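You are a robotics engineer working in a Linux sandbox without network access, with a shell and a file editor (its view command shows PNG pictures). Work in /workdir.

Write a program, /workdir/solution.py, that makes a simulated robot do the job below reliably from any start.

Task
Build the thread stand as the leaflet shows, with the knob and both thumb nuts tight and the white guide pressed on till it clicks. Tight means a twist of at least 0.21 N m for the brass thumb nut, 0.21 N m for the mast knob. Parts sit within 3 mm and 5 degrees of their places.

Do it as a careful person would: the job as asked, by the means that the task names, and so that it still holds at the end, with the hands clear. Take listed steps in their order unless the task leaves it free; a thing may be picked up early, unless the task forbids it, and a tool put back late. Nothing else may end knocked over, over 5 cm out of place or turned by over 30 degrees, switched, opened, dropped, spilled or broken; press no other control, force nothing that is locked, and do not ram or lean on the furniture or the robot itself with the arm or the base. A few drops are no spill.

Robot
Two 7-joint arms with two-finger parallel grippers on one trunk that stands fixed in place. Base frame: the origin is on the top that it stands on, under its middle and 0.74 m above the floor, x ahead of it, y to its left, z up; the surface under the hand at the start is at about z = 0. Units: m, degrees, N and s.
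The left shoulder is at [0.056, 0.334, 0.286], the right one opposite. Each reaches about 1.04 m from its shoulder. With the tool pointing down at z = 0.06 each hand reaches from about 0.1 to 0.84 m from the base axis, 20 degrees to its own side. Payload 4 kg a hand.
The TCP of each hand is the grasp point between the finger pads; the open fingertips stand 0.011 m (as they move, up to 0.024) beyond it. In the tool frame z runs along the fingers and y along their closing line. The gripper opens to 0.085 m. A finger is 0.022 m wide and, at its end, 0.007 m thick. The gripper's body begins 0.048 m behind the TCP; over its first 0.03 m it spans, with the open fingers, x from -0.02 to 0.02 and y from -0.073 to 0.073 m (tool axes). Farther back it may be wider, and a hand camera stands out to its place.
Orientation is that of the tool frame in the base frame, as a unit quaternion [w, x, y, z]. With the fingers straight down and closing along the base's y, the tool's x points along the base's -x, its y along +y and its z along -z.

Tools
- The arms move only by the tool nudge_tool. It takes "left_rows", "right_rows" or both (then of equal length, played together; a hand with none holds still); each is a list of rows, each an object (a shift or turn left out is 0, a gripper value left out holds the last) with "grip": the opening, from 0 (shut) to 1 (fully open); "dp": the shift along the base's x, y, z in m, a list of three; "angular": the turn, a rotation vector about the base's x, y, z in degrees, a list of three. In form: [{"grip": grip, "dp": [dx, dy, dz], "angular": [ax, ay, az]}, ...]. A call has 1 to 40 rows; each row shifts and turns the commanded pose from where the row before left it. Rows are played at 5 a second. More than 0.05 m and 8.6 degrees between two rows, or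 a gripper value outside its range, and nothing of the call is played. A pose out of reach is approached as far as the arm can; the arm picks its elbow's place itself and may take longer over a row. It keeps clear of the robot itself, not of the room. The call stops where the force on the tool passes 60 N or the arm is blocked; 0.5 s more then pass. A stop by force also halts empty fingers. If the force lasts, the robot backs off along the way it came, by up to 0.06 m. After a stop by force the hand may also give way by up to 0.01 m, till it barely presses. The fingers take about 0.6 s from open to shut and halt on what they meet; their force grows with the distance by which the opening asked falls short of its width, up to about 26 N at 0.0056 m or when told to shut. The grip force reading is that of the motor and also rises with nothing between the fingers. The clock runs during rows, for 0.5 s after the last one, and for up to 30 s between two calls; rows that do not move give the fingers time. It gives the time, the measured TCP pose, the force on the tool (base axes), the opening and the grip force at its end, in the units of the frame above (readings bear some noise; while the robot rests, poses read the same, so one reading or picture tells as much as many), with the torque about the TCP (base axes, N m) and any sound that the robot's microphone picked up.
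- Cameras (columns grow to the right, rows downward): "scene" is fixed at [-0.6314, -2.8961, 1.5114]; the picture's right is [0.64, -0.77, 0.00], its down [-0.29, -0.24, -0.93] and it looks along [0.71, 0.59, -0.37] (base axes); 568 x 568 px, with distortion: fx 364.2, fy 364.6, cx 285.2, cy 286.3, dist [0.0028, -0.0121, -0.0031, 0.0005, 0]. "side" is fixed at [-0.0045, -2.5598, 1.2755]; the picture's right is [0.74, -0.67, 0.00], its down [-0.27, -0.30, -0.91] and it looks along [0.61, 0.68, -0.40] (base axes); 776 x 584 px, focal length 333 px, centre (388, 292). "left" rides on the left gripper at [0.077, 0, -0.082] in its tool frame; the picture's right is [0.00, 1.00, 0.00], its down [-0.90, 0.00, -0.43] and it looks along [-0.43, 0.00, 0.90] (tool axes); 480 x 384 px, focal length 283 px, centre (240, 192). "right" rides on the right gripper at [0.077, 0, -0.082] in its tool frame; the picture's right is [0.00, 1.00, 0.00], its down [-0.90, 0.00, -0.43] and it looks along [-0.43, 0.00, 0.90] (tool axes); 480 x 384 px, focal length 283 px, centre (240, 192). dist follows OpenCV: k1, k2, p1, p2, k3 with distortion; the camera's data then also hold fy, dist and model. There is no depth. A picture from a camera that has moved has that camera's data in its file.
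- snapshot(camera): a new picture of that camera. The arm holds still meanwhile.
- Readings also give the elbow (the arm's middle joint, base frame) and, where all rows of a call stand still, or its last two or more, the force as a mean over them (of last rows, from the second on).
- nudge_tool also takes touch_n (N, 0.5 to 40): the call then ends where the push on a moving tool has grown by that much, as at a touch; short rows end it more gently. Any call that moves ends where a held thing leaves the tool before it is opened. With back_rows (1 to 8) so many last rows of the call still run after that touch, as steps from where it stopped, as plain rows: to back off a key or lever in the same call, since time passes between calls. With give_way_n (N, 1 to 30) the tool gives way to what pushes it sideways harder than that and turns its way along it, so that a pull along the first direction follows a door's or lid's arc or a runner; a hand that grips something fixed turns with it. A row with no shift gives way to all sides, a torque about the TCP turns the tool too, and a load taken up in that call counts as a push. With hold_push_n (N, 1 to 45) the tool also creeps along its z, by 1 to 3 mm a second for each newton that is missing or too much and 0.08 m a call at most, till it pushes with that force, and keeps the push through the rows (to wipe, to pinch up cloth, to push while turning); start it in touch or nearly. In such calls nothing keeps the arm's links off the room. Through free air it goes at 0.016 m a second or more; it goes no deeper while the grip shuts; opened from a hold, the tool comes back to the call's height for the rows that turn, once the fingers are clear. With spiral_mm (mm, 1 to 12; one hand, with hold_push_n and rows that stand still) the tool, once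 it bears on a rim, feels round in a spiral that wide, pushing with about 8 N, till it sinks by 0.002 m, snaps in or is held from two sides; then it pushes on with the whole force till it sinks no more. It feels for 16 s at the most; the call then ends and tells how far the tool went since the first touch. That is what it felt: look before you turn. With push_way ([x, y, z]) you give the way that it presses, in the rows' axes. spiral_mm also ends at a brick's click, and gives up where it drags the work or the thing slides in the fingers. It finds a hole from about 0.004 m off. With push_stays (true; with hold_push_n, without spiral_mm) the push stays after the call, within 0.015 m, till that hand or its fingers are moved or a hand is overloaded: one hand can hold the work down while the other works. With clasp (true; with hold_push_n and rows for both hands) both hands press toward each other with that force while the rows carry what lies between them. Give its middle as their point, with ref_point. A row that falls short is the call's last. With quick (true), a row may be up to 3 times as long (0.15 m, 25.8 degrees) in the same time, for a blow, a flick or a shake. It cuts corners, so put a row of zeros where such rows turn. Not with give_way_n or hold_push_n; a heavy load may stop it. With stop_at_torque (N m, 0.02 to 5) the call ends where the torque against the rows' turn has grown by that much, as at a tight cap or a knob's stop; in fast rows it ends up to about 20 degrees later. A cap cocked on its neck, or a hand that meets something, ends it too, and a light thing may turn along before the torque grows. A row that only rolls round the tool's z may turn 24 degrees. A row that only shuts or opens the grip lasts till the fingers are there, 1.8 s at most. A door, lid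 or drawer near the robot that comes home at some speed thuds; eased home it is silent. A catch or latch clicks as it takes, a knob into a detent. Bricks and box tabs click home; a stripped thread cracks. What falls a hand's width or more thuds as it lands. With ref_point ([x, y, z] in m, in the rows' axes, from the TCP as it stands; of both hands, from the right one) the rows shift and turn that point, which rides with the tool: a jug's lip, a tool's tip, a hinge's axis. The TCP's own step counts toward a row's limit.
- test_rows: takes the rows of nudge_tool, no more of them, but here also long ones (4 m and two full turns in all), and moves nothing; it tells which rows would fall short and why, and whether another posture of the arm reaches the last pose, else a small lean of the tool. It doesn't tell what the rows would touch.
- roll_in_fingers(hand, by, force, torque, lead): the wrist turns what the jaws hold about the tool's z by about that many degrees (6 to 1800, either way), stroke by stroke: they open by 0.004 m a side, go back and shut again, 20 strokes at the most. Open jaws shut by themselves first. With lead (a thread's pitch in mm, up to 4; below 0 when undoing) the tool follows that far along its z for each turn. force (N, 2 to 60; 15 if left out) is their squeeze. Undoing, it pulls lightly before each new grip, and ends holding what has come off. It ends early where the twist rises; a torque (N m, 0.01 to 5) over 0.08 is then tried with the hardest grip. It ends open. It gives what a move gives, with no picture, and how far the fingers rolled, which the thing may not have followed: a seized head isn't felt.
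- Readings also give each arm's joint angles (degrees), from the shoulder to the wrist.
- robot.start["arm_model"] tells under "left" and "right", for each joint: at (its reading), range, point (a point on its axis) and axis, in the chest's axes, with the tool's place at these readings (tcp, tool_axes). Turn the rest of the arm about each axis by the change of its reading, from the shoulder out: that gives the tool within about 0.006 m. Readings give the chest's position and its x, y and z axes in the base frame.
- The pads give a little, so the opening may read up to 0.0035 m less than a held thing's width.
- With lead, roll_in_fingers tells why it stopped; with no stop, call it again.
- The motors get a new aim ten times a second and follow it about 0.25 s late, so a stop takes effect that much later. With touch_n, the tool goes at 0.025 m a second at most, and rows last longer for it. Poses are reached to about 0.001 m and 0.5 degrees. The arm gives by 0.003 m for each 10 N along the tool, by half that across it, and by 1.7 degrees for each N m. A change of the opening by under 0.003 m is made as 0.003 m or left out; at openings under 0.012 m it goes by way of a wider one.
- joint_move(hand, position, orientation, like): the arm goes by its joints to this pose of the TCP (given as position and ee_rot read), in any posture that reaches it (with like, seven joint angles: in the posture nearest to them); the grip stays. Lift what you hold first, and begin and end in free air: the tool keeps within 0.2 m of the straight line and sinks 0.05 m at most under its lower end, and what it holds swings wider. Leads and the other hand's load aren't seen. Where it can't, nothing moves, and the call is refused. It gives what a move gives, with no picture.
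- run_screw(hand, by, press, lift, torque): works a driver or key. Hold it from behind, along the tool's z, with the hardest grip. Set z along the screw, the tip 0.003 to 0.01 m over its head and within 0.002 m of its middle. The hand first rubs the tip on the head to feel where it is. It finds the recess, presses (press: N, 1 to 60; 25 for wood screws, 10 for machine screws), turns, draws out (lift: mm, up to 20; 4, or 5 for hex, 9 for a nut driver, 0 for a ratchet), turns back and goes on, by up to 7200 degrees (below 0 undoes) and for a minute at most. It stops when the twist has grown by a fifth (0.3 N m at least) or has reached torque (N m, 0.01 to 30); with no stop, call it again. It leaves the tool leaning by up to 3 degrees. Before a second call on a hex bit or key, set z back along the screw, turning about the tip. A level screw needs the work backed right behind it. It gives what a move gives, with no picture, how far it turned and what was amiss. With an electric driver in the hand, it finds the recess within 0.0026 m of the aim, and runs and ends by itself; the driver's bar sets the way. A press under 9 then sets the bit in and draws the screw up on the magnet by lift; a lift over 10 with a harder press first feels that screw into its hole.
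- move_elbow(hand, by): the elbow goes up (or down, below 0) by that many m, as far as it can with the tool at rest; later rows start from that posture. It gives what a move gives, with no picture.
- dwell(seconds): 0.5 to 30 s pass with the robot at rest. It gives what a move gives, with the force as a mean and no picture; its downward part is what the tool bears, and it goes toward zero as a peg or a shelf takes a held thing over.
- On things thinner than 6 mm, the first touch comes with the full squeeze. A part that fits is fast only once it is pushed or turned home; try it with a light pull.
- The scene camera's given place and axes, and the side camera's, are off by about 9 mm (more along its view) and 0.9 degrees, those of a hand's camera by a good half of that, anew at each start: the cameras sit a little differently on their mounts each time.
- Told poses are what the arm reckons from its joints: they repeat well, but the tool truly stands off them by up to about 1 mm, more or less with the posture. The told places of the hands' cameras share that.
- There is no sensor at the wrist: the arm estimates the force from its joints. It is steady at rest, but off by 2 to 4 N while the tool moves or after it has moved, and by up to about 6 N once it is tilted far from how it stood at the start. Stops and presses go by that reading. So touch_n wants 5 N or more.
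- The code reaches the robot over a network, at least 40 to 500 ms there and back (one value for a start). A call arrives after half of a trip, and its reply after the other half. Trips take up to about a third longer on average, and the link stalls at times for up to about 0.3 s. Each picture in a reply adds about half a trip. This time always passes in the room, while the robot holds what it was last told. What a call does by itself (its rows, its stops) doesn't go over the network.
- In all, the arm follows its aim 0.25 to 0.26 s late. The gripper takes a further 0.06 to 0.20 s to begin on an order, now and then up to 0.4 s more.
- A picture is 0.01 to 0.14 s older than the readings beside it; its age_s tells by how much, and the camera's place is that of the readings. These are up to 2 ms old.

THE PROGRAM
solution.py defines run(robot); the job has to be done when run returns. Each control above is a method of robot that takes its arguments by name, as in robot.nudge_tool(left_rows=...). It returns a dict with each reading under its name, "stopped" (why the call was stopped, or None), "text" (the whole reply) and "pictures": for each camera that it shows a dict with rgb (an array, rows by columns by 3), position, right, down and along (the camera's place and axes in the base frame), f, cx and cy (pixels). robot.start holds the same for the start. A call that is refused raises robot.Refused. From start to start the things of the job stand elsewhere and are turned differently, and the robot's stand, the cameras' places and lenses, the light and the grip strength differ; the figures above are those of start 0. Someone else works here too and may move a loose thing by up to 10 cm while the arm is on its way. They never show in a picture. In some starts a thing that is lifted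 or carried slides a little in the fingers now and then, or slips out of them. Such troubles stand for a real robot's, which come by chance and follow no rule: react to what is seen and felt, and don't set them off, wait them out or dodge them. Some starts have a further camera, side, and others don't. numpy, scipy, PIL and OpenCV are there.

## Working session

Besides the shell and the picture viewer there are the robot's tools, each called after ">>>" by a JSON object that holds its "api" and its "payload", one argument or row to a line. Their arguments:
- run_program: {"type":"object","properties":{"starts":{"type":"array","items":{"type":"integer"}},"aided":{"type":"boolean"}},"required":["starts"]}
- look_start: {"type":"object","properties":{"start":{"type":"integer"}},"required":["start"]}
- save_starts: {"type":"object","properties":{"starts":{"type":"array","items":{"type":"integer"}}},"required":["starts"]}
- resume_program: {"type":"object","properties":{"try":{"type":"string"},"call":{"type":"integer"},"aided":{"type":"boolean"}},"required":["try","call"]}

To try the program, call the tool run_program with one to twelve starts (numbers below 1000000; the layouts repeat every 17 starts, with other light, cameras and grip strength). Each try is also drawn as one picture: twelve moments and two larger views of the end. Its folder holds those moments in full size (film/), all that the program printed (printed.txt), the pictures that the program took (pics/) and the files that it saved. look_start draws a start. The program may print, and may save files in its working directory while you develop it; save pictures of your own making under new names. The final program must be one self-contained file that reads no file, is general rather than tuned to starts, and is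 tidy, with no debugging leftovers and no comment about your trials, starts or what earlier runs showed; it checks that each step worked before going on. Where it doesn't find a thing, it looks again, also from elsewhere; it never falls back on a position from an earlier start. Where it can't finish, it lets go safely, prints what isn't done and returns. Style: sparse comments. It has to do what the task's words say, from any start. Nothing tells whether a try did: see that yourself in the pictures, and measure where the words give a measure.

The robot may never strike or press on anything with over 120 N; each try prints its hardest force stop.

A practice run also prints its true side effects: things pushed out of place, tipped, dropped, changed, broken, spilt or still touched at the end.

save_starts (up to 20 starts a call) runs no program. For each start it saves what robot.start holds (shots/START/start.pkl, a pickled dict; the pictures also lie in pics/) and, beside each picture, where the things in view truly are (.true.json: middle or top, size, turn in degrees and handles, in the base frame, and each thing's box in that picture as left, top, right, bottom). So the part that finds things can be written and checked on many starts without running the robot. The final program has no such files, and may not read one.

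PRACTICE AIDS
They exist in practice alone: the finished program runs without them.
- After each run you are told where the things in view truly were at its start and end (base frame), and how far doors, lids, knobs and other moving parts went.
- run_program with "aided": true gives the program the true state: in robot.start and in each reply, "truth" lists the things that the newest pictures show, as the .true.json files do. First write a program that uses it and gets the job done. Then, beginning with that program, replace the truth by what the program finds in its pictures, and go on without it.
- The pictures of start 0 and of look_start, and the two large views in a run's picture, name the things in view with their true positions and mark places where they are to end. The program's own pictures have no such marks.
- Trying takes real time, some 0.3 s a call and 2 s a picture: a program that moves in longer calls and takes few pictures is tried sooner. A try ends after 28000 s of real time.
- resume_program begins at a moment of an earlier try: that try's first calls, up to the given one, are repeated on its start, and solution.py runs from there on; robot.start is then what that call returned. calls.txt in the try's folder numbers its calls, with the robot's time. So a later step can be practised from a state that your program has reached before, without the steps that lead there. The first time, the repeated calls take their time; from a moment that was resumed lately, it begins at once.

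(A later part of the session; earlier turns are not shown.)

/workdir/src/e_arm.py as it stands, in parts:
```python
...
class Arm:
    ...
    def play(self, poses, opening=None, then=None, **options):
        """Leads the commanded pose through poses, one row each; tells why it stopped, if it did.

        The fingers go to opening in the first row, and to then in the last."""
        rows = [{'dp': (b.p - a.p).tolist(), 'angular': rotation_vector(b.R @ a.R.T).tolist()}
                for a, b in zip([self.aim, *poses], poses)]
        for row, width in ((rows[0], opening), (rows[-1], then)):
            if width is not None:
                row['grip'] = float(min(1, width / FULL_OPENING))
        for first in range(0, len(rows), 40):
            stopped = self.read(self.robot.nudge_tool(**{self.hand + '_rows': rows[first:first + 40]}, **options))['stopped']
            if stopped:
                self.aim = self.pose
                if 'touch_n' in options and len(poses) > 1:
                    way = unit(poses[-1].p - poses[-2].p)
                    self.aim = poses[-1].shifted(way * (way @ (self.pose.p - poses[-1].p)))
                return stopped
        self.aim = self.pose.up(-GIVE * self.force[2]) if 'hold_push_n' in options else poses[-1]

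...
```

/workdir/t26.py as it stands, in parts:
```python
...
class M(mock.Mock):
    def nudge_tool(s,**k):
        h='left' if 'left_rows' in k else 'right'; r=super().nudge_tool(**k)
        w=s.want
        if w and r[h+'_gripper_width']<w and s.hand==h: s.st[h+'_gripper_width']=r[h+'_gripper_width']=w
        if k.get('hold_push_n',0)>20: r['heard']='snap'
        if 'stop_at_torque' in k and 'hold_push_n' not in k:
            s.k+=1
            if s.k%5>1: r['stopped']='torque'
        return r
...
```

>>> {"api": "run_program", "payload": {
  "starts": [0,3,6,8],
  "aided": true
}}

```text
start 0: the program ran to its end; ended at 1090 s after 421 calls; force stops 0; side effects: none; picture: runs/017_start0/film.png
truly, at the start (base frame, m): cone holder middle [0.194, -0.181, 0.027], turned -156.0 degrees; cork pad middle [0.433, -0.107, 0.014], turned 45.0 degrees; tension disc middle [0.422, -0.005, 0.021], turned 45.0 degrees; tension disc middle [0.378, -0.049, 0.021], turned 45.0 degrees; purple yarn cone middle [0.228, -0.095, 0.065], turned -38.0 degrees; tension spring middle [0.337, -0.09, 0.028], turned 45.0 degrees; cork pad middle [0.809, 0.401, 0.013], turned 61.0 degrees; tension disc middle [0.641, 0.214, 0.021], turned 45.0 degrees; cone holder middle [0.725, 0.427, 0.036], turned -26.0 degrees; tension disc middle [0.685, 0.258, 0.021], turned 45.0 degrees; tension spring middle [0.726, 0.299, 0.028], turned 45.0 degrees; green mast middle [0.343, -0.194, 0.075], turned 45.0 degrees; orange yarn cone middle [0.706, 0.033, 0.056], turned -78.0 degrees; silver mast middle [0.831, 0.293, 0.079], turned 45.0 degrees; guide arm middle [0.595, 0.041, 0.022], turned 45.0 degrees; china guide middle [0.358, 0.01, 0.018], turned 122.0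 degrees
truly, at the end (base frame, m): cone holder middle [0.44, 0.104, 0.06], turned -105.0 degrees; cork pad middle [0.44, 0.104, 0.028], turned 70.0 degrees; purple yarn cone middle [0.441, 0.103, 0.089], turned 12.0 degrees; cork pad middle [0.533, 0.197, 0.028], turned 45.0 degrees; tension disc middle [0.592, 0.137, 0.035], turned 35.0 degrees; tension disc middle [0.592, 0.137, 0.04], turned 20.0 degrees; green mast middle [0.486, 0.15, 0.092], turned 42.0 degrees; orange yarn cone middle [0.533, 0.197, 0.089], turned -29.0 degrees; silver mast middle [0.487, 0.15, 0.206], turned -51.0 degrees; guide arm middle [0.487, 0.15, 0.262], turned 38.0 degrees; mast knob middle [0.487, 0.15, 0.279], turned 100.0 degrees; brass thumb nut middle [0.593, 0.137, 0.067], turned 88.0 degrees
truly, parts that move: brown carton back bottom flap turns from 90 (shut) to 0 (open) degrees: 0 at the start, 0 to 0 on the way, 0 at the end; brown carton left bottom flap turns from 90 (shut) to 0 (open) degrees: 0 at the start, 0 to 0 on the way, 0 at the end
[245] the cork pad is not where it was
[249] the cork pad is not where it was
[419] The thread stand is built.

start 3: the program ran to its end; ended at 1246 s after 483 calls; force stops 0; side effects: none; picture: runs/017_start3/film.png
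truly, at the start (base frame, m): cone holder middle [0.131, -0.158, 0.027], turned -18.0 degrees; cork pad middle [0.426, -0.179, 0.014], turned -89.0 degrees; tension disc middle [0.387, -0.04, 0.021], turned 45.0 degrees; tension disc middle [0.343, -0.084, 0.021], turned 45.0 degrees; purple yarn cone middle [0.25, -0.005, 0.065], turned 73.0 degrees; cork pad middle [0.709, 0.168, 0.014], turned 45.0 degrees; tension disc middle [0.606, 0.179, 0.021], turned 45.0 degrees; cone holder middle [0.706, 0.381, 0.036], turned -84.0 degrees; tension disc middle [0.65, 0.223, 0.021], turned 45.0 degrees; green mast middle [0.308, -0.23, 0.075], turned 45.0 degrees; orange yarn cone middle [0.845, 0.152, 0.056], turned -70.0 degrees; silver mast middle [0.795, 0.258, 0.079], turned 45.0 degrees; guide arm middle [0.56, 0.006, 0.022], turned 45.0 degrees; china guide middle [0.496, -0.076, 0.018], turned -64.0 degrees; brass thumb nut middle [0.516, 0.451, 0.007], turned -118.0 degrees; thread stand base middle [0.474, 0.092, 0.054], turned 45.0 degrees
truly, at the end (base frame, m): cone holder middle [0.405, 0.068, 0.06], turned 46.0 degrees; cork pad middle [0.404, 0.068, 0.028], turned -50.0 degrees; purple yarn cone middle [0.405, 0.067, 0.089], turned 83.0 degrees; cork pad middle [0.497, 0.162, 0.028], turned -25.0 degrees; tension disc middle [0.557, 0.103, 0.035], turned 47.0 degrees; tension disc middle [0.557, 0.103, 0.04], turned 33.0 degrees; tension spring middle [0.558, 0.102, 0.051], turned 54.0 degrees; green mast middle [0.585, -0.079, 0.009], turned 43.0 degrees; orange yarn cone middle [0.498, 0.161, 0.089], turned -104.0 degrees; silver mast middle [0.795, 0.258, 0.079], turned 45.0 degrees; guide arm middle [0.56, 0.006, 0.022], turned 45.0 degrees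; china guide middle [0.511, 0.056, 0.045], turned 140.0 degrees; brass thumb nut middle [0.557, 0.103, 0.067], turned 69.0 degrees; thread stand leaflet middle [0.295, 0.263, 0.133], turned 44.0 degrees
truly, parts that move: brown carton back bottom flap turns from 90 (shut) to 0 (open) degrees: 0 at the start, 0 to 0 on the way, 0 at the end; brown carton left bottom flap turns from 90 (shut) to 0 (open) degrees: 0 at the start, 0 to 0 on the way, 0 at the end
[146] the brass thumb nut is not where it was
[152] the brass thumb nut is not where it was
[344] the green mast did not come up
[387] the green mast is not to be made out
[414] there is no way to take the green mast
[416] there is no way to take the green mast
[420] there is no way to take the green mast
[422] there is no way to take the green mast
[426] there is no way to take the green mast
[439] the green mast is not to be made out
[471] the green mast is not to be made out
[481] the green mast is not to be made out
[481] Stopped: the green mast could not be fitted. Not done: green mast, silver mast, guide arm, mast knob

start 6: the program ran to its end; ended at 1034 s after 434 calls; force stops 0; side effects: none; picture: runs/017_start6/film.png
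truly, at the start (base frame, m): cone holder middle [0.158, -0.186, 0.031], turned 143.0 degrees; cork pad middle [0.395, -0.175, 0.014], turned -167.0 degrees; tension disc middle [0.387, -0.04, 0.021], turned 45.0 degrees; tension disc middle [0.343, -0.084, 0.021], turned 45.0 degrees; purple yarn cone middle [0.215, -0.049, 0.065], turned 113.0 degrees; tension spring middle [0.302, -0.125, 0.028], turned 45.0 degrees; cork pad middle [0.702, 0.008, 0.005], turned -82.0 degrees; tension disc middle [0.606, 0.179, 0.021], turned 45.0 degrees; cone holder middle [0.877, 0.241, 0.031], turned 169.0 degrees; tension disc middle [0.65, 0.223, 0.021], turned 45.0 degrees; tension spring middle [0.691, 0.264, 0.028], turned 45.0 degrees; green mast middle [0.308, -0.23, 0.075], turned 45.0 degrees; orange yarn cone middle [0.626, 0.369, 0.065], turned -174.0 degrees; silver mast middle [0.795, 0.258, 0.079], turned 45.0 degrees; guide arm middle [0.56, 0.006, 0.022], turned 45.0 degrees; china guide middle [0.463, -0.111, 0.018], turned -177.0 degrees
truly, at the end (base frame, m): cone holder middle [0.498, 0.162, 0.06], turned -35.0 degrees; cork pad middle [0.404, 0.068, 0.028], turned -174.0 degrees; tension disc middle [0.464, 0.009, 0.035], turned 33.0 degrees; tension disc middle [0.464, 0.009, 0.04], turned 13.0 degrees; purple yarn cone middle [0.405, 0.067, 0.089], turned 133.0 degrees; cork pad middle [0.498, 0.162, 0.028], turned -118.0 degrees; tension disc middle [0.557, 0.103, 0.035], turned 48.0 degrees; cone holder middle [0.405, 0.068, 0.06], turned -132.0 degrees; tension disc middle [0.557, 0.102, 0.04], turned 32.0 degrees; tension spring middle [0.557, 0.103, 0.051], turned 8.0 degrees; green mast middle [0.451, 0.115, 0.092], turned 42.0 degrees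; orange yarn cone middle [0.498, 0.162, 0.089], turned -175.0 degrees; silver mast middle [0.451, 0.115, 0.206], turned 39.0 degrees; guide arm middle [0.451, 0.114, 0.262], turned 39.0 degrees; china guide middle [0.511, 0.056, 0.045], turned -48.0 degrees; mast knob middle [0.451, 0.115, 0.279], turned 47.0 degrees
[266] the left hand fell short: stopped in row 4 (left hand): the held thing left the tool; the commanded pose is no
[338] the left hand fell short: stopped in row 4 (left hand): the held thing left the tool; the commanded pose is no
[432] The thread stand is built.

start 8: the program ran to its end; ended at 1083 s after 380 calls; force stops 0; side effects: none; picture: runs/017_start8/film.png
truly, at the start (base frame, m): cork pad middle [0.404, -0.183, 0.014], turned 111.0 degrees; tension disc middle [0.387, -0.04, 0.021], turned 45.0 degrees; tension disc middle [0.343, -0.084, 0.021], turned 45.0 degrees; purple yarn cone middle [0.129, -0.209, 0.056], turned -39.0 degrees; tension spring middle [0.302, -0.125, 0.028], turned 45.0 degrees; cork pad middle [0.599, 0.282, 0.014], turned 42.0 degrees; tension disc middle [0.606, 0.179, 0.021], turned 45.0 degrees; cone holder middle [0.564, 0.376, 0.032], turned -60.0 degrees; tension disc middle [0.65, 0.223, 0.021], turned 45.0 degrees; tension spring middle [0.691, 0.264, 0.028], turned 45.0 degrees; green mast middle [0.308, -0.23, 0.075], turned 45.0 degrees; orange yarn cone middle [0.634, 0.456, 0.061], turned -70.0 degrees; silver mast middle [0.795, 0.258, 0.079], turned 45.0 degrees; guide arm middle [0.56, 0.006, 0.022], turned 45.0 degrees; china guide middle [0.458, -0.074, 0.018], turned 171.0 degrees; mast knob middle [0.518, 0.241, 0.021], turned 85.0 degrees
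truly, at the end (base frame, m): cork pad middle [0.404, 0.068, 0.028], turned 148.0 degrees; tension disc middle [0.464, 0.009, 0.04], turned 33.0 degrees; purple yarn cone middle [0.405, 0.068, 0.089], turned -39.0 degrees; tension disc middle [0.557, 0.102, 0.04], turned 30.0 degrees; green mast middle [0.451, 0.115, 0.092], turned 132.0 degrees; orange yarn cone middle [0.498, 0.161, 0.089], turned -113.0 degrees; silver mast middle [0.451, 0.115, 0.206], turned 40.0 degrees; guide arm middle [0.451, 0.115, 0.262], turned 40.0 degrees; china guide middle [0.51, 0.056, 0.045], turned -73.0 degrees; mast knob middle [0.451, 0.115, 0.279], turned 149.0 degrees; brass thumb nut middle [0.557, 0.102, 0.067], turned 64.0 degrees; brass thumb nut middle [0.464, 0.009, 0.067], turned 106.0 degrees
truly, parts that move: brown carton back bottom flap turns from 90 (shut) to 0 (open) degrees: 0 at the start, 0 to 0 on the way, 0 at the end; brown carton left bottom flap turns from 90 (shut) to 0 (open) degrees: 0 at the start, 0 to 0 on the way, 0 at the end
[378] The thread stand is built.
```

```bash
cd /workdir
awk '/STEP 7/,0' runs/017_start0/log.txt | grep -v '^   ' | grep -v -E 'pinpoint|true_place' | cut -c1-150 | head -80
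```

```text
STEP 7 brass thumb nut after call 139 t277.7 cpu 40
 check: True brass thumb nut [-318.0, -56.2, 7.7] t1 s0.83 
 plan: right cost 35 tilt 0 tool [0.0, 0.0, 29.4] w 27.2 to [-66.0, -52.0, 50.8] 
 fit_held: [-0.9, -0.2, 0.1] [0.3, 0.4, -0.0] e0.86  
 lower: left 6.0 of 7.7, off [-0.5, 0.1] 
 seated: 0.67 -1.2 
STEP 8 brass thumb nut after call 182 t427.9 cpu 42
 check: True brass thumb nut [260.6, -185.2, -0.6] t0 s0.92 
 plan: left cost 44 tilt 15 tool [-5.0, 0.0, 28.8] w 27.2 to [-80.0, -200.0, -9.0] (2s)
 fit_held: [-0.9, 0.2, 1.4] [-0.3, -1.6, -0.0] e0.69  
 lower: left -0.3 of 0.0, off [-0.7, -0.3] 
 check: True brass thumb nut [-80.1, -200.7, -3.2] t0 s0.88 
 check: True brass thumb nut [-80.3, -200.9, -2.2] t1 s0.89 
 plan: right cost 21 tilt 0 tool [0.0, 0.0, 29.4] w 27.2 to [66.0, -52.0, 50.8] 
 fit_held: [-0.1, 0.2, 1.0] [-0.2, 0.1, 0.0] e0.82  
 lower: left 5.0 of 7.7, off [0.4, -0.2] 
 seated: 0.63 -0.9 
STEP 9 cork pad after call 241 t657.3 cpu 47
 check: True cork pad [-220.5, -112.3, 5.3] t1 s0.81 
 plan: right cost 55 tilt 0 tool [0.0, 0.0, 21.0] w 58.0 to [-66.0, 32.0, 13.0] (7s)
!! the cork pad is not where it was
 check: True cork pad [-220.4, -112.2, 5.0] t1 s0.51 
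 plan: right cost 57 tilt 0 tool [0.0, 0.0, 22.5] w 58.0 to [-66.0, 32.0, 13.0] (7s)
!! the cork pad is not where it was
 check: False cork pad [-296.5, -65.6, 2.4] t1 s0.85 
 check: True cork pad [-295.9, -65.5, 4.5] t1 s0.75 
 plan: right cost 67 tilt 0 tool [0.0, 0.0, 24.1] w 58.0 to [-66.0, 32.0, 13.0] (6s)
 fit_held: [0.4, 0.1, -0.4] [0.0, -0.9, -0.0] e0.75 true-est [0.9, -0.5, -1.2] tilt 0 
 lower: left 1.0 of 64.0, off [-0.0, -0.0] 
 seated: 0.90 0.4 
STEP 10 cork pad after call 264 t714.9 cpu 70
 check: False cork pad [405.2, -18.8, 3.7] t17 s0.80 
 check: False cork pad [405.3, -18.6, 4.1] t17 s0.81 
 plan: left cost 68 tilt -30 tool [2.4, 0.0, 20.2] w 58.0 to [66.0, 32.0, 13.0] (4s)
 fit_held: [-0.8, 0.1, 0.8] [0.1, -0.7, -0.1] e0.61 true-est [0.7, 0.4, -0.0] tilt 1 
 lower: left -0.0 of 64.0, off [0.9, 0.3] 
 seated: 0.80 1.2 
STEP 11 cone holder after call 280 t750.6 cpu 75
 check: True cone holder [-440.6, 3.9, 20.6] t0 s0.69 
 plan: left cost 23 tilt 0 tool [0.0, 0.0, 66.3] w 20.6 to [-66.0, 32.0, 22.6] 
 fit_held: [-0.3, 0.3, 0.3] [-0.1, 0.0, -0.0] e0.64 true-est [0.6, -0.4, 0.7] tilt 0 
 lower: left 2.0 of 65.9, off [0.0, -0.1] 
 seated: 0.67 1.9 
STEP 12 cone holder after call 295 t787.1 cpu 77
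 check: True cone holder [365.1, 58.5, 28.5] t0 s0.75 
 plan: left cost 15 tilt 0 tool [0.0, 0.0, 66.3] w 20.6 to [66.0, 32.0, 22.6] 
 fit_held: [-0.8, -0.1, 0.2] [0.4, 0.1, 0.0] e0.62 true-est [0.2, -0.8, 0.4] tilt 0 
 lower: left 1.5 of 65.9, off [0.2, 0.1] 
 seated: 0.70 1.9 
STEP 13 purple yarn cone after call 308 t811.6 cpu 78
 check: True purple yarn cone [-356.2, 40.8, 57.1] t0 s0.83 
 plan: right cost 4 tilt 0 tool [0.0, 0.0, 77.7] w 48.0 to [-66.0, 32.0, 22.6] 
 fit_held: [1.2, -0.3, -0.1] [0.1, 0.3, 0.0] e0.70 true-est [-0.4, -0.3, 0.7] tilt 1 
 lower: left 1.4 of 65.9, off [-0.2, 0.5] 
 seated: 0.77 1.5 
STEP 14 orange yarn cone after call 322 t840.6 cpu 81
 check: True orange yarn cone [73.1, -206.2, 48.2] t1 s0.79 
 plan: left cost 18 tilt -15 tool [3.0, 0.0, 77.3] w 48.0 to [66.0, 32.0, 22.6] 
 fit_held: [0.6, -0.1, -0.6] [-0.5, -0.3, 0.1] e0.64 true-est [-1.0, 0.2, 1.9] tilt 1 
 lower: left 2.8 of 65.9, off [-0.3, 0.1] 
 seated: 0.75 2.7 
STEP 15 green mast after call 336 t875.0 cpu 83
 check: True green mast [-345.1, -110.1, 66.0] t0 s0.00 
 plan: right cost 5 tilt 0 tool [0.0, 0.0, 124.4] w 18.0 to [-0.0, 32.0, 17.0] 
 fit_held: [-0.7, 0.2, 0.2] [0.3, 0.1, -0.2] e0.72 true-est [-0.3, 0.2, -0.0] tilt 1 
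 lower: left 0.3 of 19.5, off [-0.3, -0.5] 
 seated: 0.63 0.3 
STEP 16 silver mast after call 350 t900.1 cpu 84
 check: True silver mast [344.2, -109.8, 70.0] t1 s0.00 
 plan: left cost 32 tilt 30 tool [-7.2, 0.0, 116.5] w 18.0 to [-0.0, 32.0, 127.0] 
 fit_held: [-0.7, 0.1, -0.1] [0.4, -0.6, 0.3] e0.63 true-est [1.0, 0.3, 0.8] tilt 1 
 lower: left 0.4 of 19.5, off [-0.4, -0.4] 
 seated: 0.69 1.2 
STEP 17 guide arm after call 364 t926.0 cpu 85
 check: True guide arm [0.2, -122.5, 13.1] t1 s0.00 
 plan: left cost 30 tilt 0 tool [0.0, 0.0, 23.2] w 22.0 to [-0.0, 32.0, 247.0] 
 fit_held: [-0.2, 0.4, 0.3] [-0.4, -0.2, 0.1] e0.71 true-est [0.2, -0.4, 1.2] tilt 1 
 lower: left 0.9 of 17.5, off [-0.1, -0.7] 
 seated: 0.68 1.8 
STEP 18 mast knob after call 377 t945.8 cpu 86
```

View /workdir/runs/017_start0/film.png

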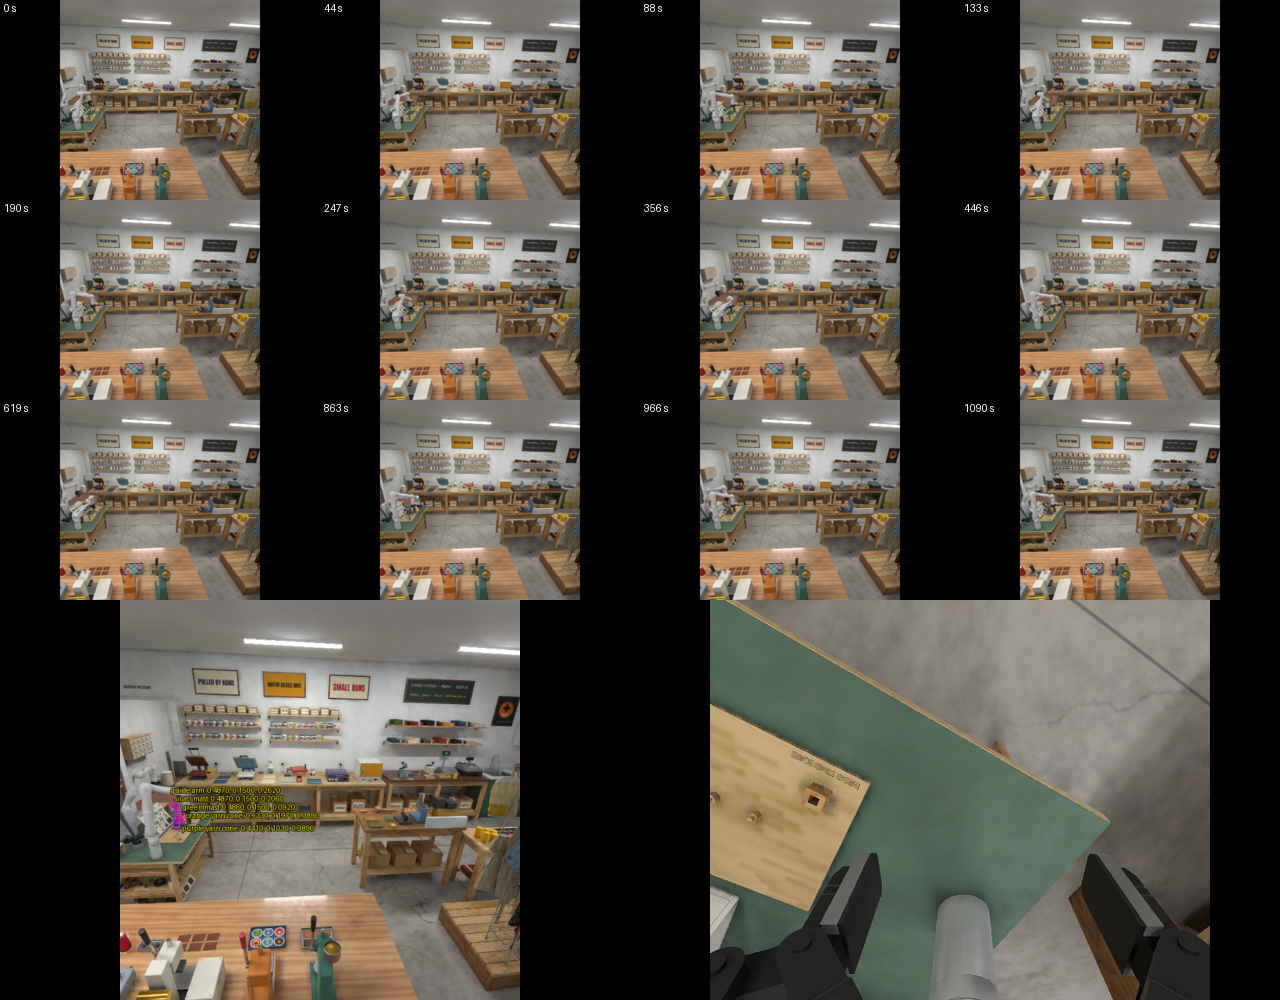

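```bash
cd /workdir && for s in 0 3 6 8; do ls -l --time-style=full-iso runs/017_start$s/{v001.pkl,log.txt,film.png} | awk '{print substr($7,1,8),$9}' | tr '\n' ' '; tail -1 runs/017_start$s/log.txt; done; awk '/STEP 7/,/STEP 8/' runs/017_start0/log.txt | grep '^   #' | tail -36 | sed -e "s/'stop_at_torque'/T/; s/'stopped'/S/; s/J3,7//; s/, 'stopped[^}]*//" | cut -c1-150;  awk '/STEP 18/,0' runs/017_start0/log.txt | sed -e "s/'stop_at_torque'/T/; s/'stopped'/S/; s/J3,7//; s/, 'stopped[^}]*//" | grep -v w36 | cut -c1-130
```

```text
00:00:00 runs/017_start0/film.png 23:15:29 runs/017_start0/log.txt 22:31:18 runs/017_start0/v001.pkl END t1089.7 calls 421 views 101 cpu 88
00:00:00 runs/017_start3/film.png 23:07:19 runs/017_start3/log.txt 22:31:17 runs/017_start3/v001.pkl END t1246.3 calls 483 views 147 cpu 194
00:00:00 runs/017_start6/film.png 23:12:10 runs/017_start6/log.txt 22:31:19 runs/017_start6/v001.pkl END t1033.9 calls 434 views 106 cpu 97
00:00:00 runs/017_start8/film.png 23:12:55 runs/017_start8/log.txt 22:31:21 runs/017_start8/v001.pkl END t1082.5 calls 380 views 93 cpu 73
   #145 t290.3 r12 [-318.4, -55.9, 29.2] F[0.3, 1.1, 1.3] w41.6  7,-61 {'touch_n': 9} 
   #146 t292.0 r1 [-318.4, -55.9, 29.5] F[0.4, 0.8, 1.6] w27.3  7,-61  
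   #147 t293.4 r4 [-319.1, -55.9, 59.4] F[-1.1, 0.6, -1.8] w27.3  10,-63  
   #148 t300.8 r33 [-65.5, -52.2, 103.1] F[-1.6, -0.6, -1.0] w27.3  -34,120  
   #150 t303.9 r12 [-66.0, -51.4, 87.2] F[-0.7, -0.1, 0.8] w27.3  -34,119 {'touch_n': 7} {S: 'row 11 : the force on the tool changed by as much as was
   #151 t305.4 r4 [-66.0, -51.4, 87.1] F[-1.9, -1.4, 5.7] w27.3  -34,119 {'hold_push_n': 5} 
   #152 t314.8 r20 [-66.3, -51.7, 86.0] F[-2.8, -1.6, 5.1] w27.3  35,-125 {'hold_push_n': 5, T: 0.3} 
   #153 t315.6 r1 [-66.3, -51.7, 86.0] F[-1.5, -0.7, 1.4] w27.3  35,-125  
   #154 t322.4 r16 [-65.8, -51.2, 84.1] F[-1.8, -0.9, 0.6] w27.5  -59,111  
   #155 t326.9 r12 [-65.9, -51.2, 83.6] F[1.8, -1.2, 0.0] w27.5  67,-95 {T: 0.27} 
   #156 t332.6 r15 [-66.2, -51.1, 83.3] F[-0.3, -0.2, 0.2] w27.9  -63,94  
   #157 t337.5 r12 [-66.4, -51.7, 83.0] F[2.1, -1.1, 0.4] w27.9  65,-94 {T: 0.27} 
   #158 t343.3 r15 [-66.0, -51.8, 82.9] F[-1.7, -0.7, 0.8] w27.3  -57,97  
   #159 t349.1 r12 [-66.0, -51.2, 82.3] F[0.5, -0.8, -0.1] w27.3  59,-99 {T: 0.27} 
   #160 t355.9 r15 [-66.2, -51.2, 82.7] F[-0.7, -1.0, 2.5] w27.5  -55,101  
   #161 t360.3 r12 [-66.3, -51.5, 82.0] F[0.9, -3.0, 0.0] w27.3  58,-101 {T: 0.27} 
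   #162 t367.2 r15 [-66.3, -51.2, 80.6] F[-2.1, -1.2, 0.2] w27.3  -59,99  
   #163 t371.5 r12 [-66.2, -51.8, 80.0] F[2.7, -3.0, 0.3] w27.3  67,-95 {T: 0.27} 
   #164 t377.5 r15 [-66.1, -51.3, 80.2] F[-2.7, -1.0, 0.3] w27.9  -62,93  
   #165 t381.7 r12 [-65.9, -51.5, 79.7] F[1.3, -1.3, 0.0] w27.5  59,-97 {T: 0.27} 
   #166 t387.5 r15 [-65.9, -51.5, 79.0] F[-0.9, -1.6, 1.9] w27.9  -53,101  
   #167 t388.5 r12 [-65.9, -51.5, 78.9] F[-2.6, -1.1, 0.0] w27.9  -47,95 {T: 0.27} {S: 'row 2 (: the torque grew by the amount asked; the commanded po
   #168 t390.7 r4 [-65.9, -51.5, 78.9] F[-2.7, 0.0, 0.5] w27.9  -47,95  
   #169 t396.9 r16 [-66.3, -51.7, 78.7] F[-0.5, -0.2, 0.3] w27.9  -37,56 {T: 0.35} 
   #170 t400.9 r8 [-66.3, -51.0, 78.3] F[-1.2, 1.3, 0.7] w27.5  -79,148  
   #171 t406.1 r14 [-66.0, -51.4, 77.5] F[0.9, -0.2, -0.3] w27.3  15,-23 {T: 0.27} {S: 'row 11 : the torque grew by the amount asked; the commanded po
   #172 t408.1 r4 [-66.0, -51.4, 77.6] F[0.3, -0.6, 0.5] w27.3  15,-22  
   #173 t413.5 r16 [-66.3, -51.3, 77.5] F[-0.3, -1.0, 0.5] w27.3  26,-61 {T: 0.35} 
   #174 t418.7 r13 [-65.9, -51.4, 76.7] F[-0.1, 3.1, -1.7] w27.9  -60,116  
   #175 t419.9 r12 [-66.3, -50.9, 75.8] F[0.0, -0.4, 0.1] w27.3  -46,102 {T: 0.27} {S: 'row 2 (: the torque grew by the amount asked; the commanded po
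   #176 t421.7 r4 [-66.3, -50.9, 75.7] F[0.5, -0.4, -0.2] w27.3  -46,102  
   #177 t422.6 r16 [-66.5, -50.8, 75.7] F[0.0, 0.1, -1.2] w27.3  -46,102 {T: 0.35} {S: 'row 2 (: the torque grew by the amount asked; the commanded po
   #178 t424.6 r4 [-66.5, -50.8, 75.7] F[-0.4, -1.0, -1.1] w27.3  -46,102  
   #179 t425.6 r16 [-66.5, -50.8, 75.7] F[0.6, 0.8, -0.8] w27.3  -46,101 {T: 0.35} {S: 'row 2 (: the torque grew by the amount asked; the commanded po
   #180 t426.6 r1 [-66.5, -50.8, 75.6] F[-0.3, 0.5, -1.1] w36.3  -46,101  
   #181 t427.9 r3 [-66.7, -50.5, 120.8] F[0.5, 0.3, -0.8] w36.3  -47,103  
STEP 18 mast knob after call 377 t945.8 cpu 86
   #378 t948.9 l10 [206.9, 71.6, 116.2] F[1.3, -0.2, -1.9] w84.7  7,139  
   view 98 #379 look_at
 check: True mast knob [178.9, 70.7, 13.1] t0 s0.84 
 plan: left cost 14 tilt 0 tool [0.0, 0.0, 32.9] w 27.4 to [-0.0, 32.0, 257.0] 
   #380 t951.3 l2 [178.6, 70.6, 78.9] F[0.4, -1.3, -0.8] w42.0  5,141  
   view 99 #381 take
 pinpoint: [0.4, 0.4, -0.6] 0.4deg like 0.82 
   #382 t954.5 l12 [179.8, 71.1, 33.2] F[0.9, 0.0, -0.3] w42.0  4,141 {'touch_n': 9} 
   #383 t956.0 l1 [179.5, 71.4, 33.3] F[0.9, -0.8, -0.4] w27.5  4,141  
   #384 t957.4 l4 [178.9, 70.8, 63.5] F[-1.4, -1.3, -1.2] w27.5  6,142  
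   #385 t966.0 l39 [0.2, 32.4, 311.9] F[0.8, -0.2, -0.4] w27.5  61,-110  
   view 100 #386 hover
 fit_held: [-0.7, -0.0, 0.1] [0.0, 0.5, -0.0] e0.61 true-est [1.2, -0.3, -0.0] tilt 0 
 true_place: [-0.8, -1.5, 0.0] 
   #387 t969.1 l12 [-0.2, 30.7, 296.6] F[-0.1, 0.0, -0.5] w27.5  60,-109 {'touch_n': 7} {S: 'row 11 : the force on the tool change
 lower: left 6.2 of 7.5, off [0.3, -0.5] 
   #388 t970.6 l4 [-0.1, 30.6, 296.5] F[-0.1, -0.4, 4.9] w27.5  60,-109 {'hold_push_n': 5} 
   #389 t971.9 l19 [0.1, 30.7, 296.5] F[-0.5, -0.7, 0.1] w27.5  56,-96 {'hold_push_n': 5, T: 0.3} {S: 'row 2 (: the torque grew by
   #390 t972.7 l1 [0.1, 30.7, 296.5] F[-0.5, -0.7, -0.2] w27.5  56,-96  
   #391 t975.9 l6 [0.4, 31.1, 295.4] F[0.5, -1.2, -1.6] w27.5  91,-147  
   #392 t981.0 l14 [0.3, 30.7, 295.1] F[1.0, -1.1, 1.2] w27.5  -85,87 {T: 0.27} 
   #393 t986.4 l14 [-0.5, 31.0, 295.5] F[-0.2, -1.2, 0.9] w27.5  81,-93  
   #394 t991.2 l12 [0.1, 31.4, 294.8] F[0.0, 1.3, 0.2] w27.5  -85,92 {T: 0.27} 
   #395 t996.8 l15 [-0.3, 30.8, 293.6] F[-0.9, -0.6, 0.0] w27.9  74,-96  
   #396 t1002.9 l12 [0.4, 30.8, 293.9] F[0.3, 1.9, 0.1] w27.9  -80,99 {T: 0.27} 
   #397 t1009.0 l15 [-0.1, 30.6, 292.7] F[-0.8, -1.3, 0.0] w27.5  77,-98  
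   #398 t1013.3 l12 [0.3, 30.8, 292.8] F[0.0, -0.9, 1.3] w27.5  -84,96 {T: 0.27} 
   #399 t1018.8 l15 [-0.2, 30.7, 291.9] F[0.0, -0.3, -1.2] w27.5  76,-96  
   #400 t1023.1 l12 [-0.2, 31.3, 291.7] F[-1.4, -1.1, -0.2] w27.5  -75,101 {T: 0.27} 
   #401 t1028.9 l15 [0.3, 30.5, 291.4] F[0.1, -1.4, -0.9] w27.9  83,-97  
   #402 t1033.2 l12 [-0.0, 31.5, 291.1] F[0.9, -0.5, -0.6] w27.9  -80,94 {T: 0.27} 
   #403 t1039.0 l15 [0.1, 30.4, 290.4] F[1.4, -0.8, -0.3] w27.5  76,-98  
   #404 t1043.4 l12 [0.3, 31.5, 290.0] F[-0.3, -1.4, 0.0] w27.5  -76,101 {T: 0.27} 
   #405 t1049.3 l15 [-0.3, 30.8, 289.7] F[1.0, 0.0, -0.1] w27.5  79,-99  
   #406 t1054.3 l12 [0.9, 31.5, 289.2] F[-1.4, 0.8, 0.4] w27.5  -83,95 {T: 0.27} 
   #407 t1060.2 l15 [-0.4, 30.7, 288.4] F[-1.4, 1.3, 0.3] w27.5  81,-93  
   #408 t1061.3 l12 [0.6, 31.3, 288.2] F[1.5, -1.9, 0.8] w27.5  61,-79 {T: 0.27} {S: 'row 3 (: the torque grew by the amount asked
   #409 t1063.2 l4 [0.2, 31.2, 288.2] F[1.4, -2.1, 0.9] w27.5  61,-79  
   #410 t1064.9 l16 [0.0, 31.3, 288.2] F[0.8, -0.8, -0.4] w27.5  58,-70 {T: 0.35} {S: 'row 6 (: the torque grew by the amount aske
   #411 t1067.1 l4 [-0.1, 31.3, 288.3] F[0.9, -0.9, -0.2] w27.5  58,-69  
   #412 t1072.5 l16 [0.0, 31.5, 288.1] F[0.3, -1.0, -1.4] w27.5  45,-30 {T: 0.35} 
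   #413 t1076.7 l9 [0.1, 31.4, 287.6] F[-1.9, -0.1, 0.5] w27.5  90,-142  
   #414 t1077.8 l14 [0.6, 31.6, 287.1] F[0.8, -0.7, 0.0] w27.5  80,-134 {T: 0.27} {S: 'row 2 (: the torque grew by the amount aske
   #415 t1079.8 l4 [0.6, 31.7, 287.2] F[0.2, -0.9, -0.3] w27.5  80,-134  
   #416 t1081.9 l16 [0.9, 31.7, 287.2] F[1.3, -1.4, -0.8] w27.5  77,-124 {T: 0.35} {S: 'row 6 (: the torque grew by the amount ask
   view 101 #419 let_go
 seated: 0.83 1.7 
!! The thread stand is built.
   #420 t1086.1 r1 [-478.0, -296.4, 291.0] F[-0.3, 0.4, -0.1] w84.7  -6,0  
   #421 t1089.7 l14 [284.5, 355.0, 330.8] F[-0.7, -0.3, -1.2] w85.1  47,18  
END t1089.7 calls 421 views 101 cpu 88
```

```bash
cd /workdir; ls; wc -l src/*; ls runs | tail -20
```

```text
build.sh
cal0.pkl
colours.pkl
core.py
crop.py
dev.py
dev_log.py
ds.py
dsl.py
ed.py
exp1.py
exp2.py
exp3.py
exp4.py
exp5.py
exp6.py
exp7.py
exp8.py
exph.py
found1.pkl
found10.pkl
found11.pkl
found12.pkl
found13.pkl
found15.pkl
found16.pkl
found2.pkl
found3.pkl
found5.pkl
found6.pkl
found8.pkl
found9.pkl
kin.py
lay.py
lib0.py
m0.png
m1.png
m2.png
m3.png
mk.py
mock.py
mont.py
o1.txt
o2.txt
ov.py
pics
prof
runs
rv.py
shots
show.py
solution.py
src
start0
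t1.py
t10.py
t11.py
t12.py
t13.py
t14.py
t15.py
t16.py
t17.py
t18.py
t19.py
t2.py
t20.py
t21.py
t22.py
t23.py
t24.py
t25.py
t26.py
t27.py
t28.py
t3.py
t4.py
t5.py
t6.py
t7.py
t8.py
t9.py
tiles1.pkl
tiles10.pkl
tt.py
tt2.py
v.png
vis0.py
  100 src/a_head.py
  152 src/b_shapes.py
   97 src/c_parts.py
  196 src/d_view.py
  136 src/e_arm.py
  177 src/f_bench.py
  129 src/g_space.py
  148 src/h_plan.py
  106 src/i_scout.py
  108 src/j_keep.py
  136 src/k_handle.py
  150 src/l_build.py
 1635 total
012_start9
013_start1
014_start10
014_start11
014_start12
014_start13
014_start15
014_start16
014_start2
014_start3
014_start5
014_start6
014_start8
014_start9
015_start0
016_start0
017_start0
017_start3
017_start6
017_start8
```

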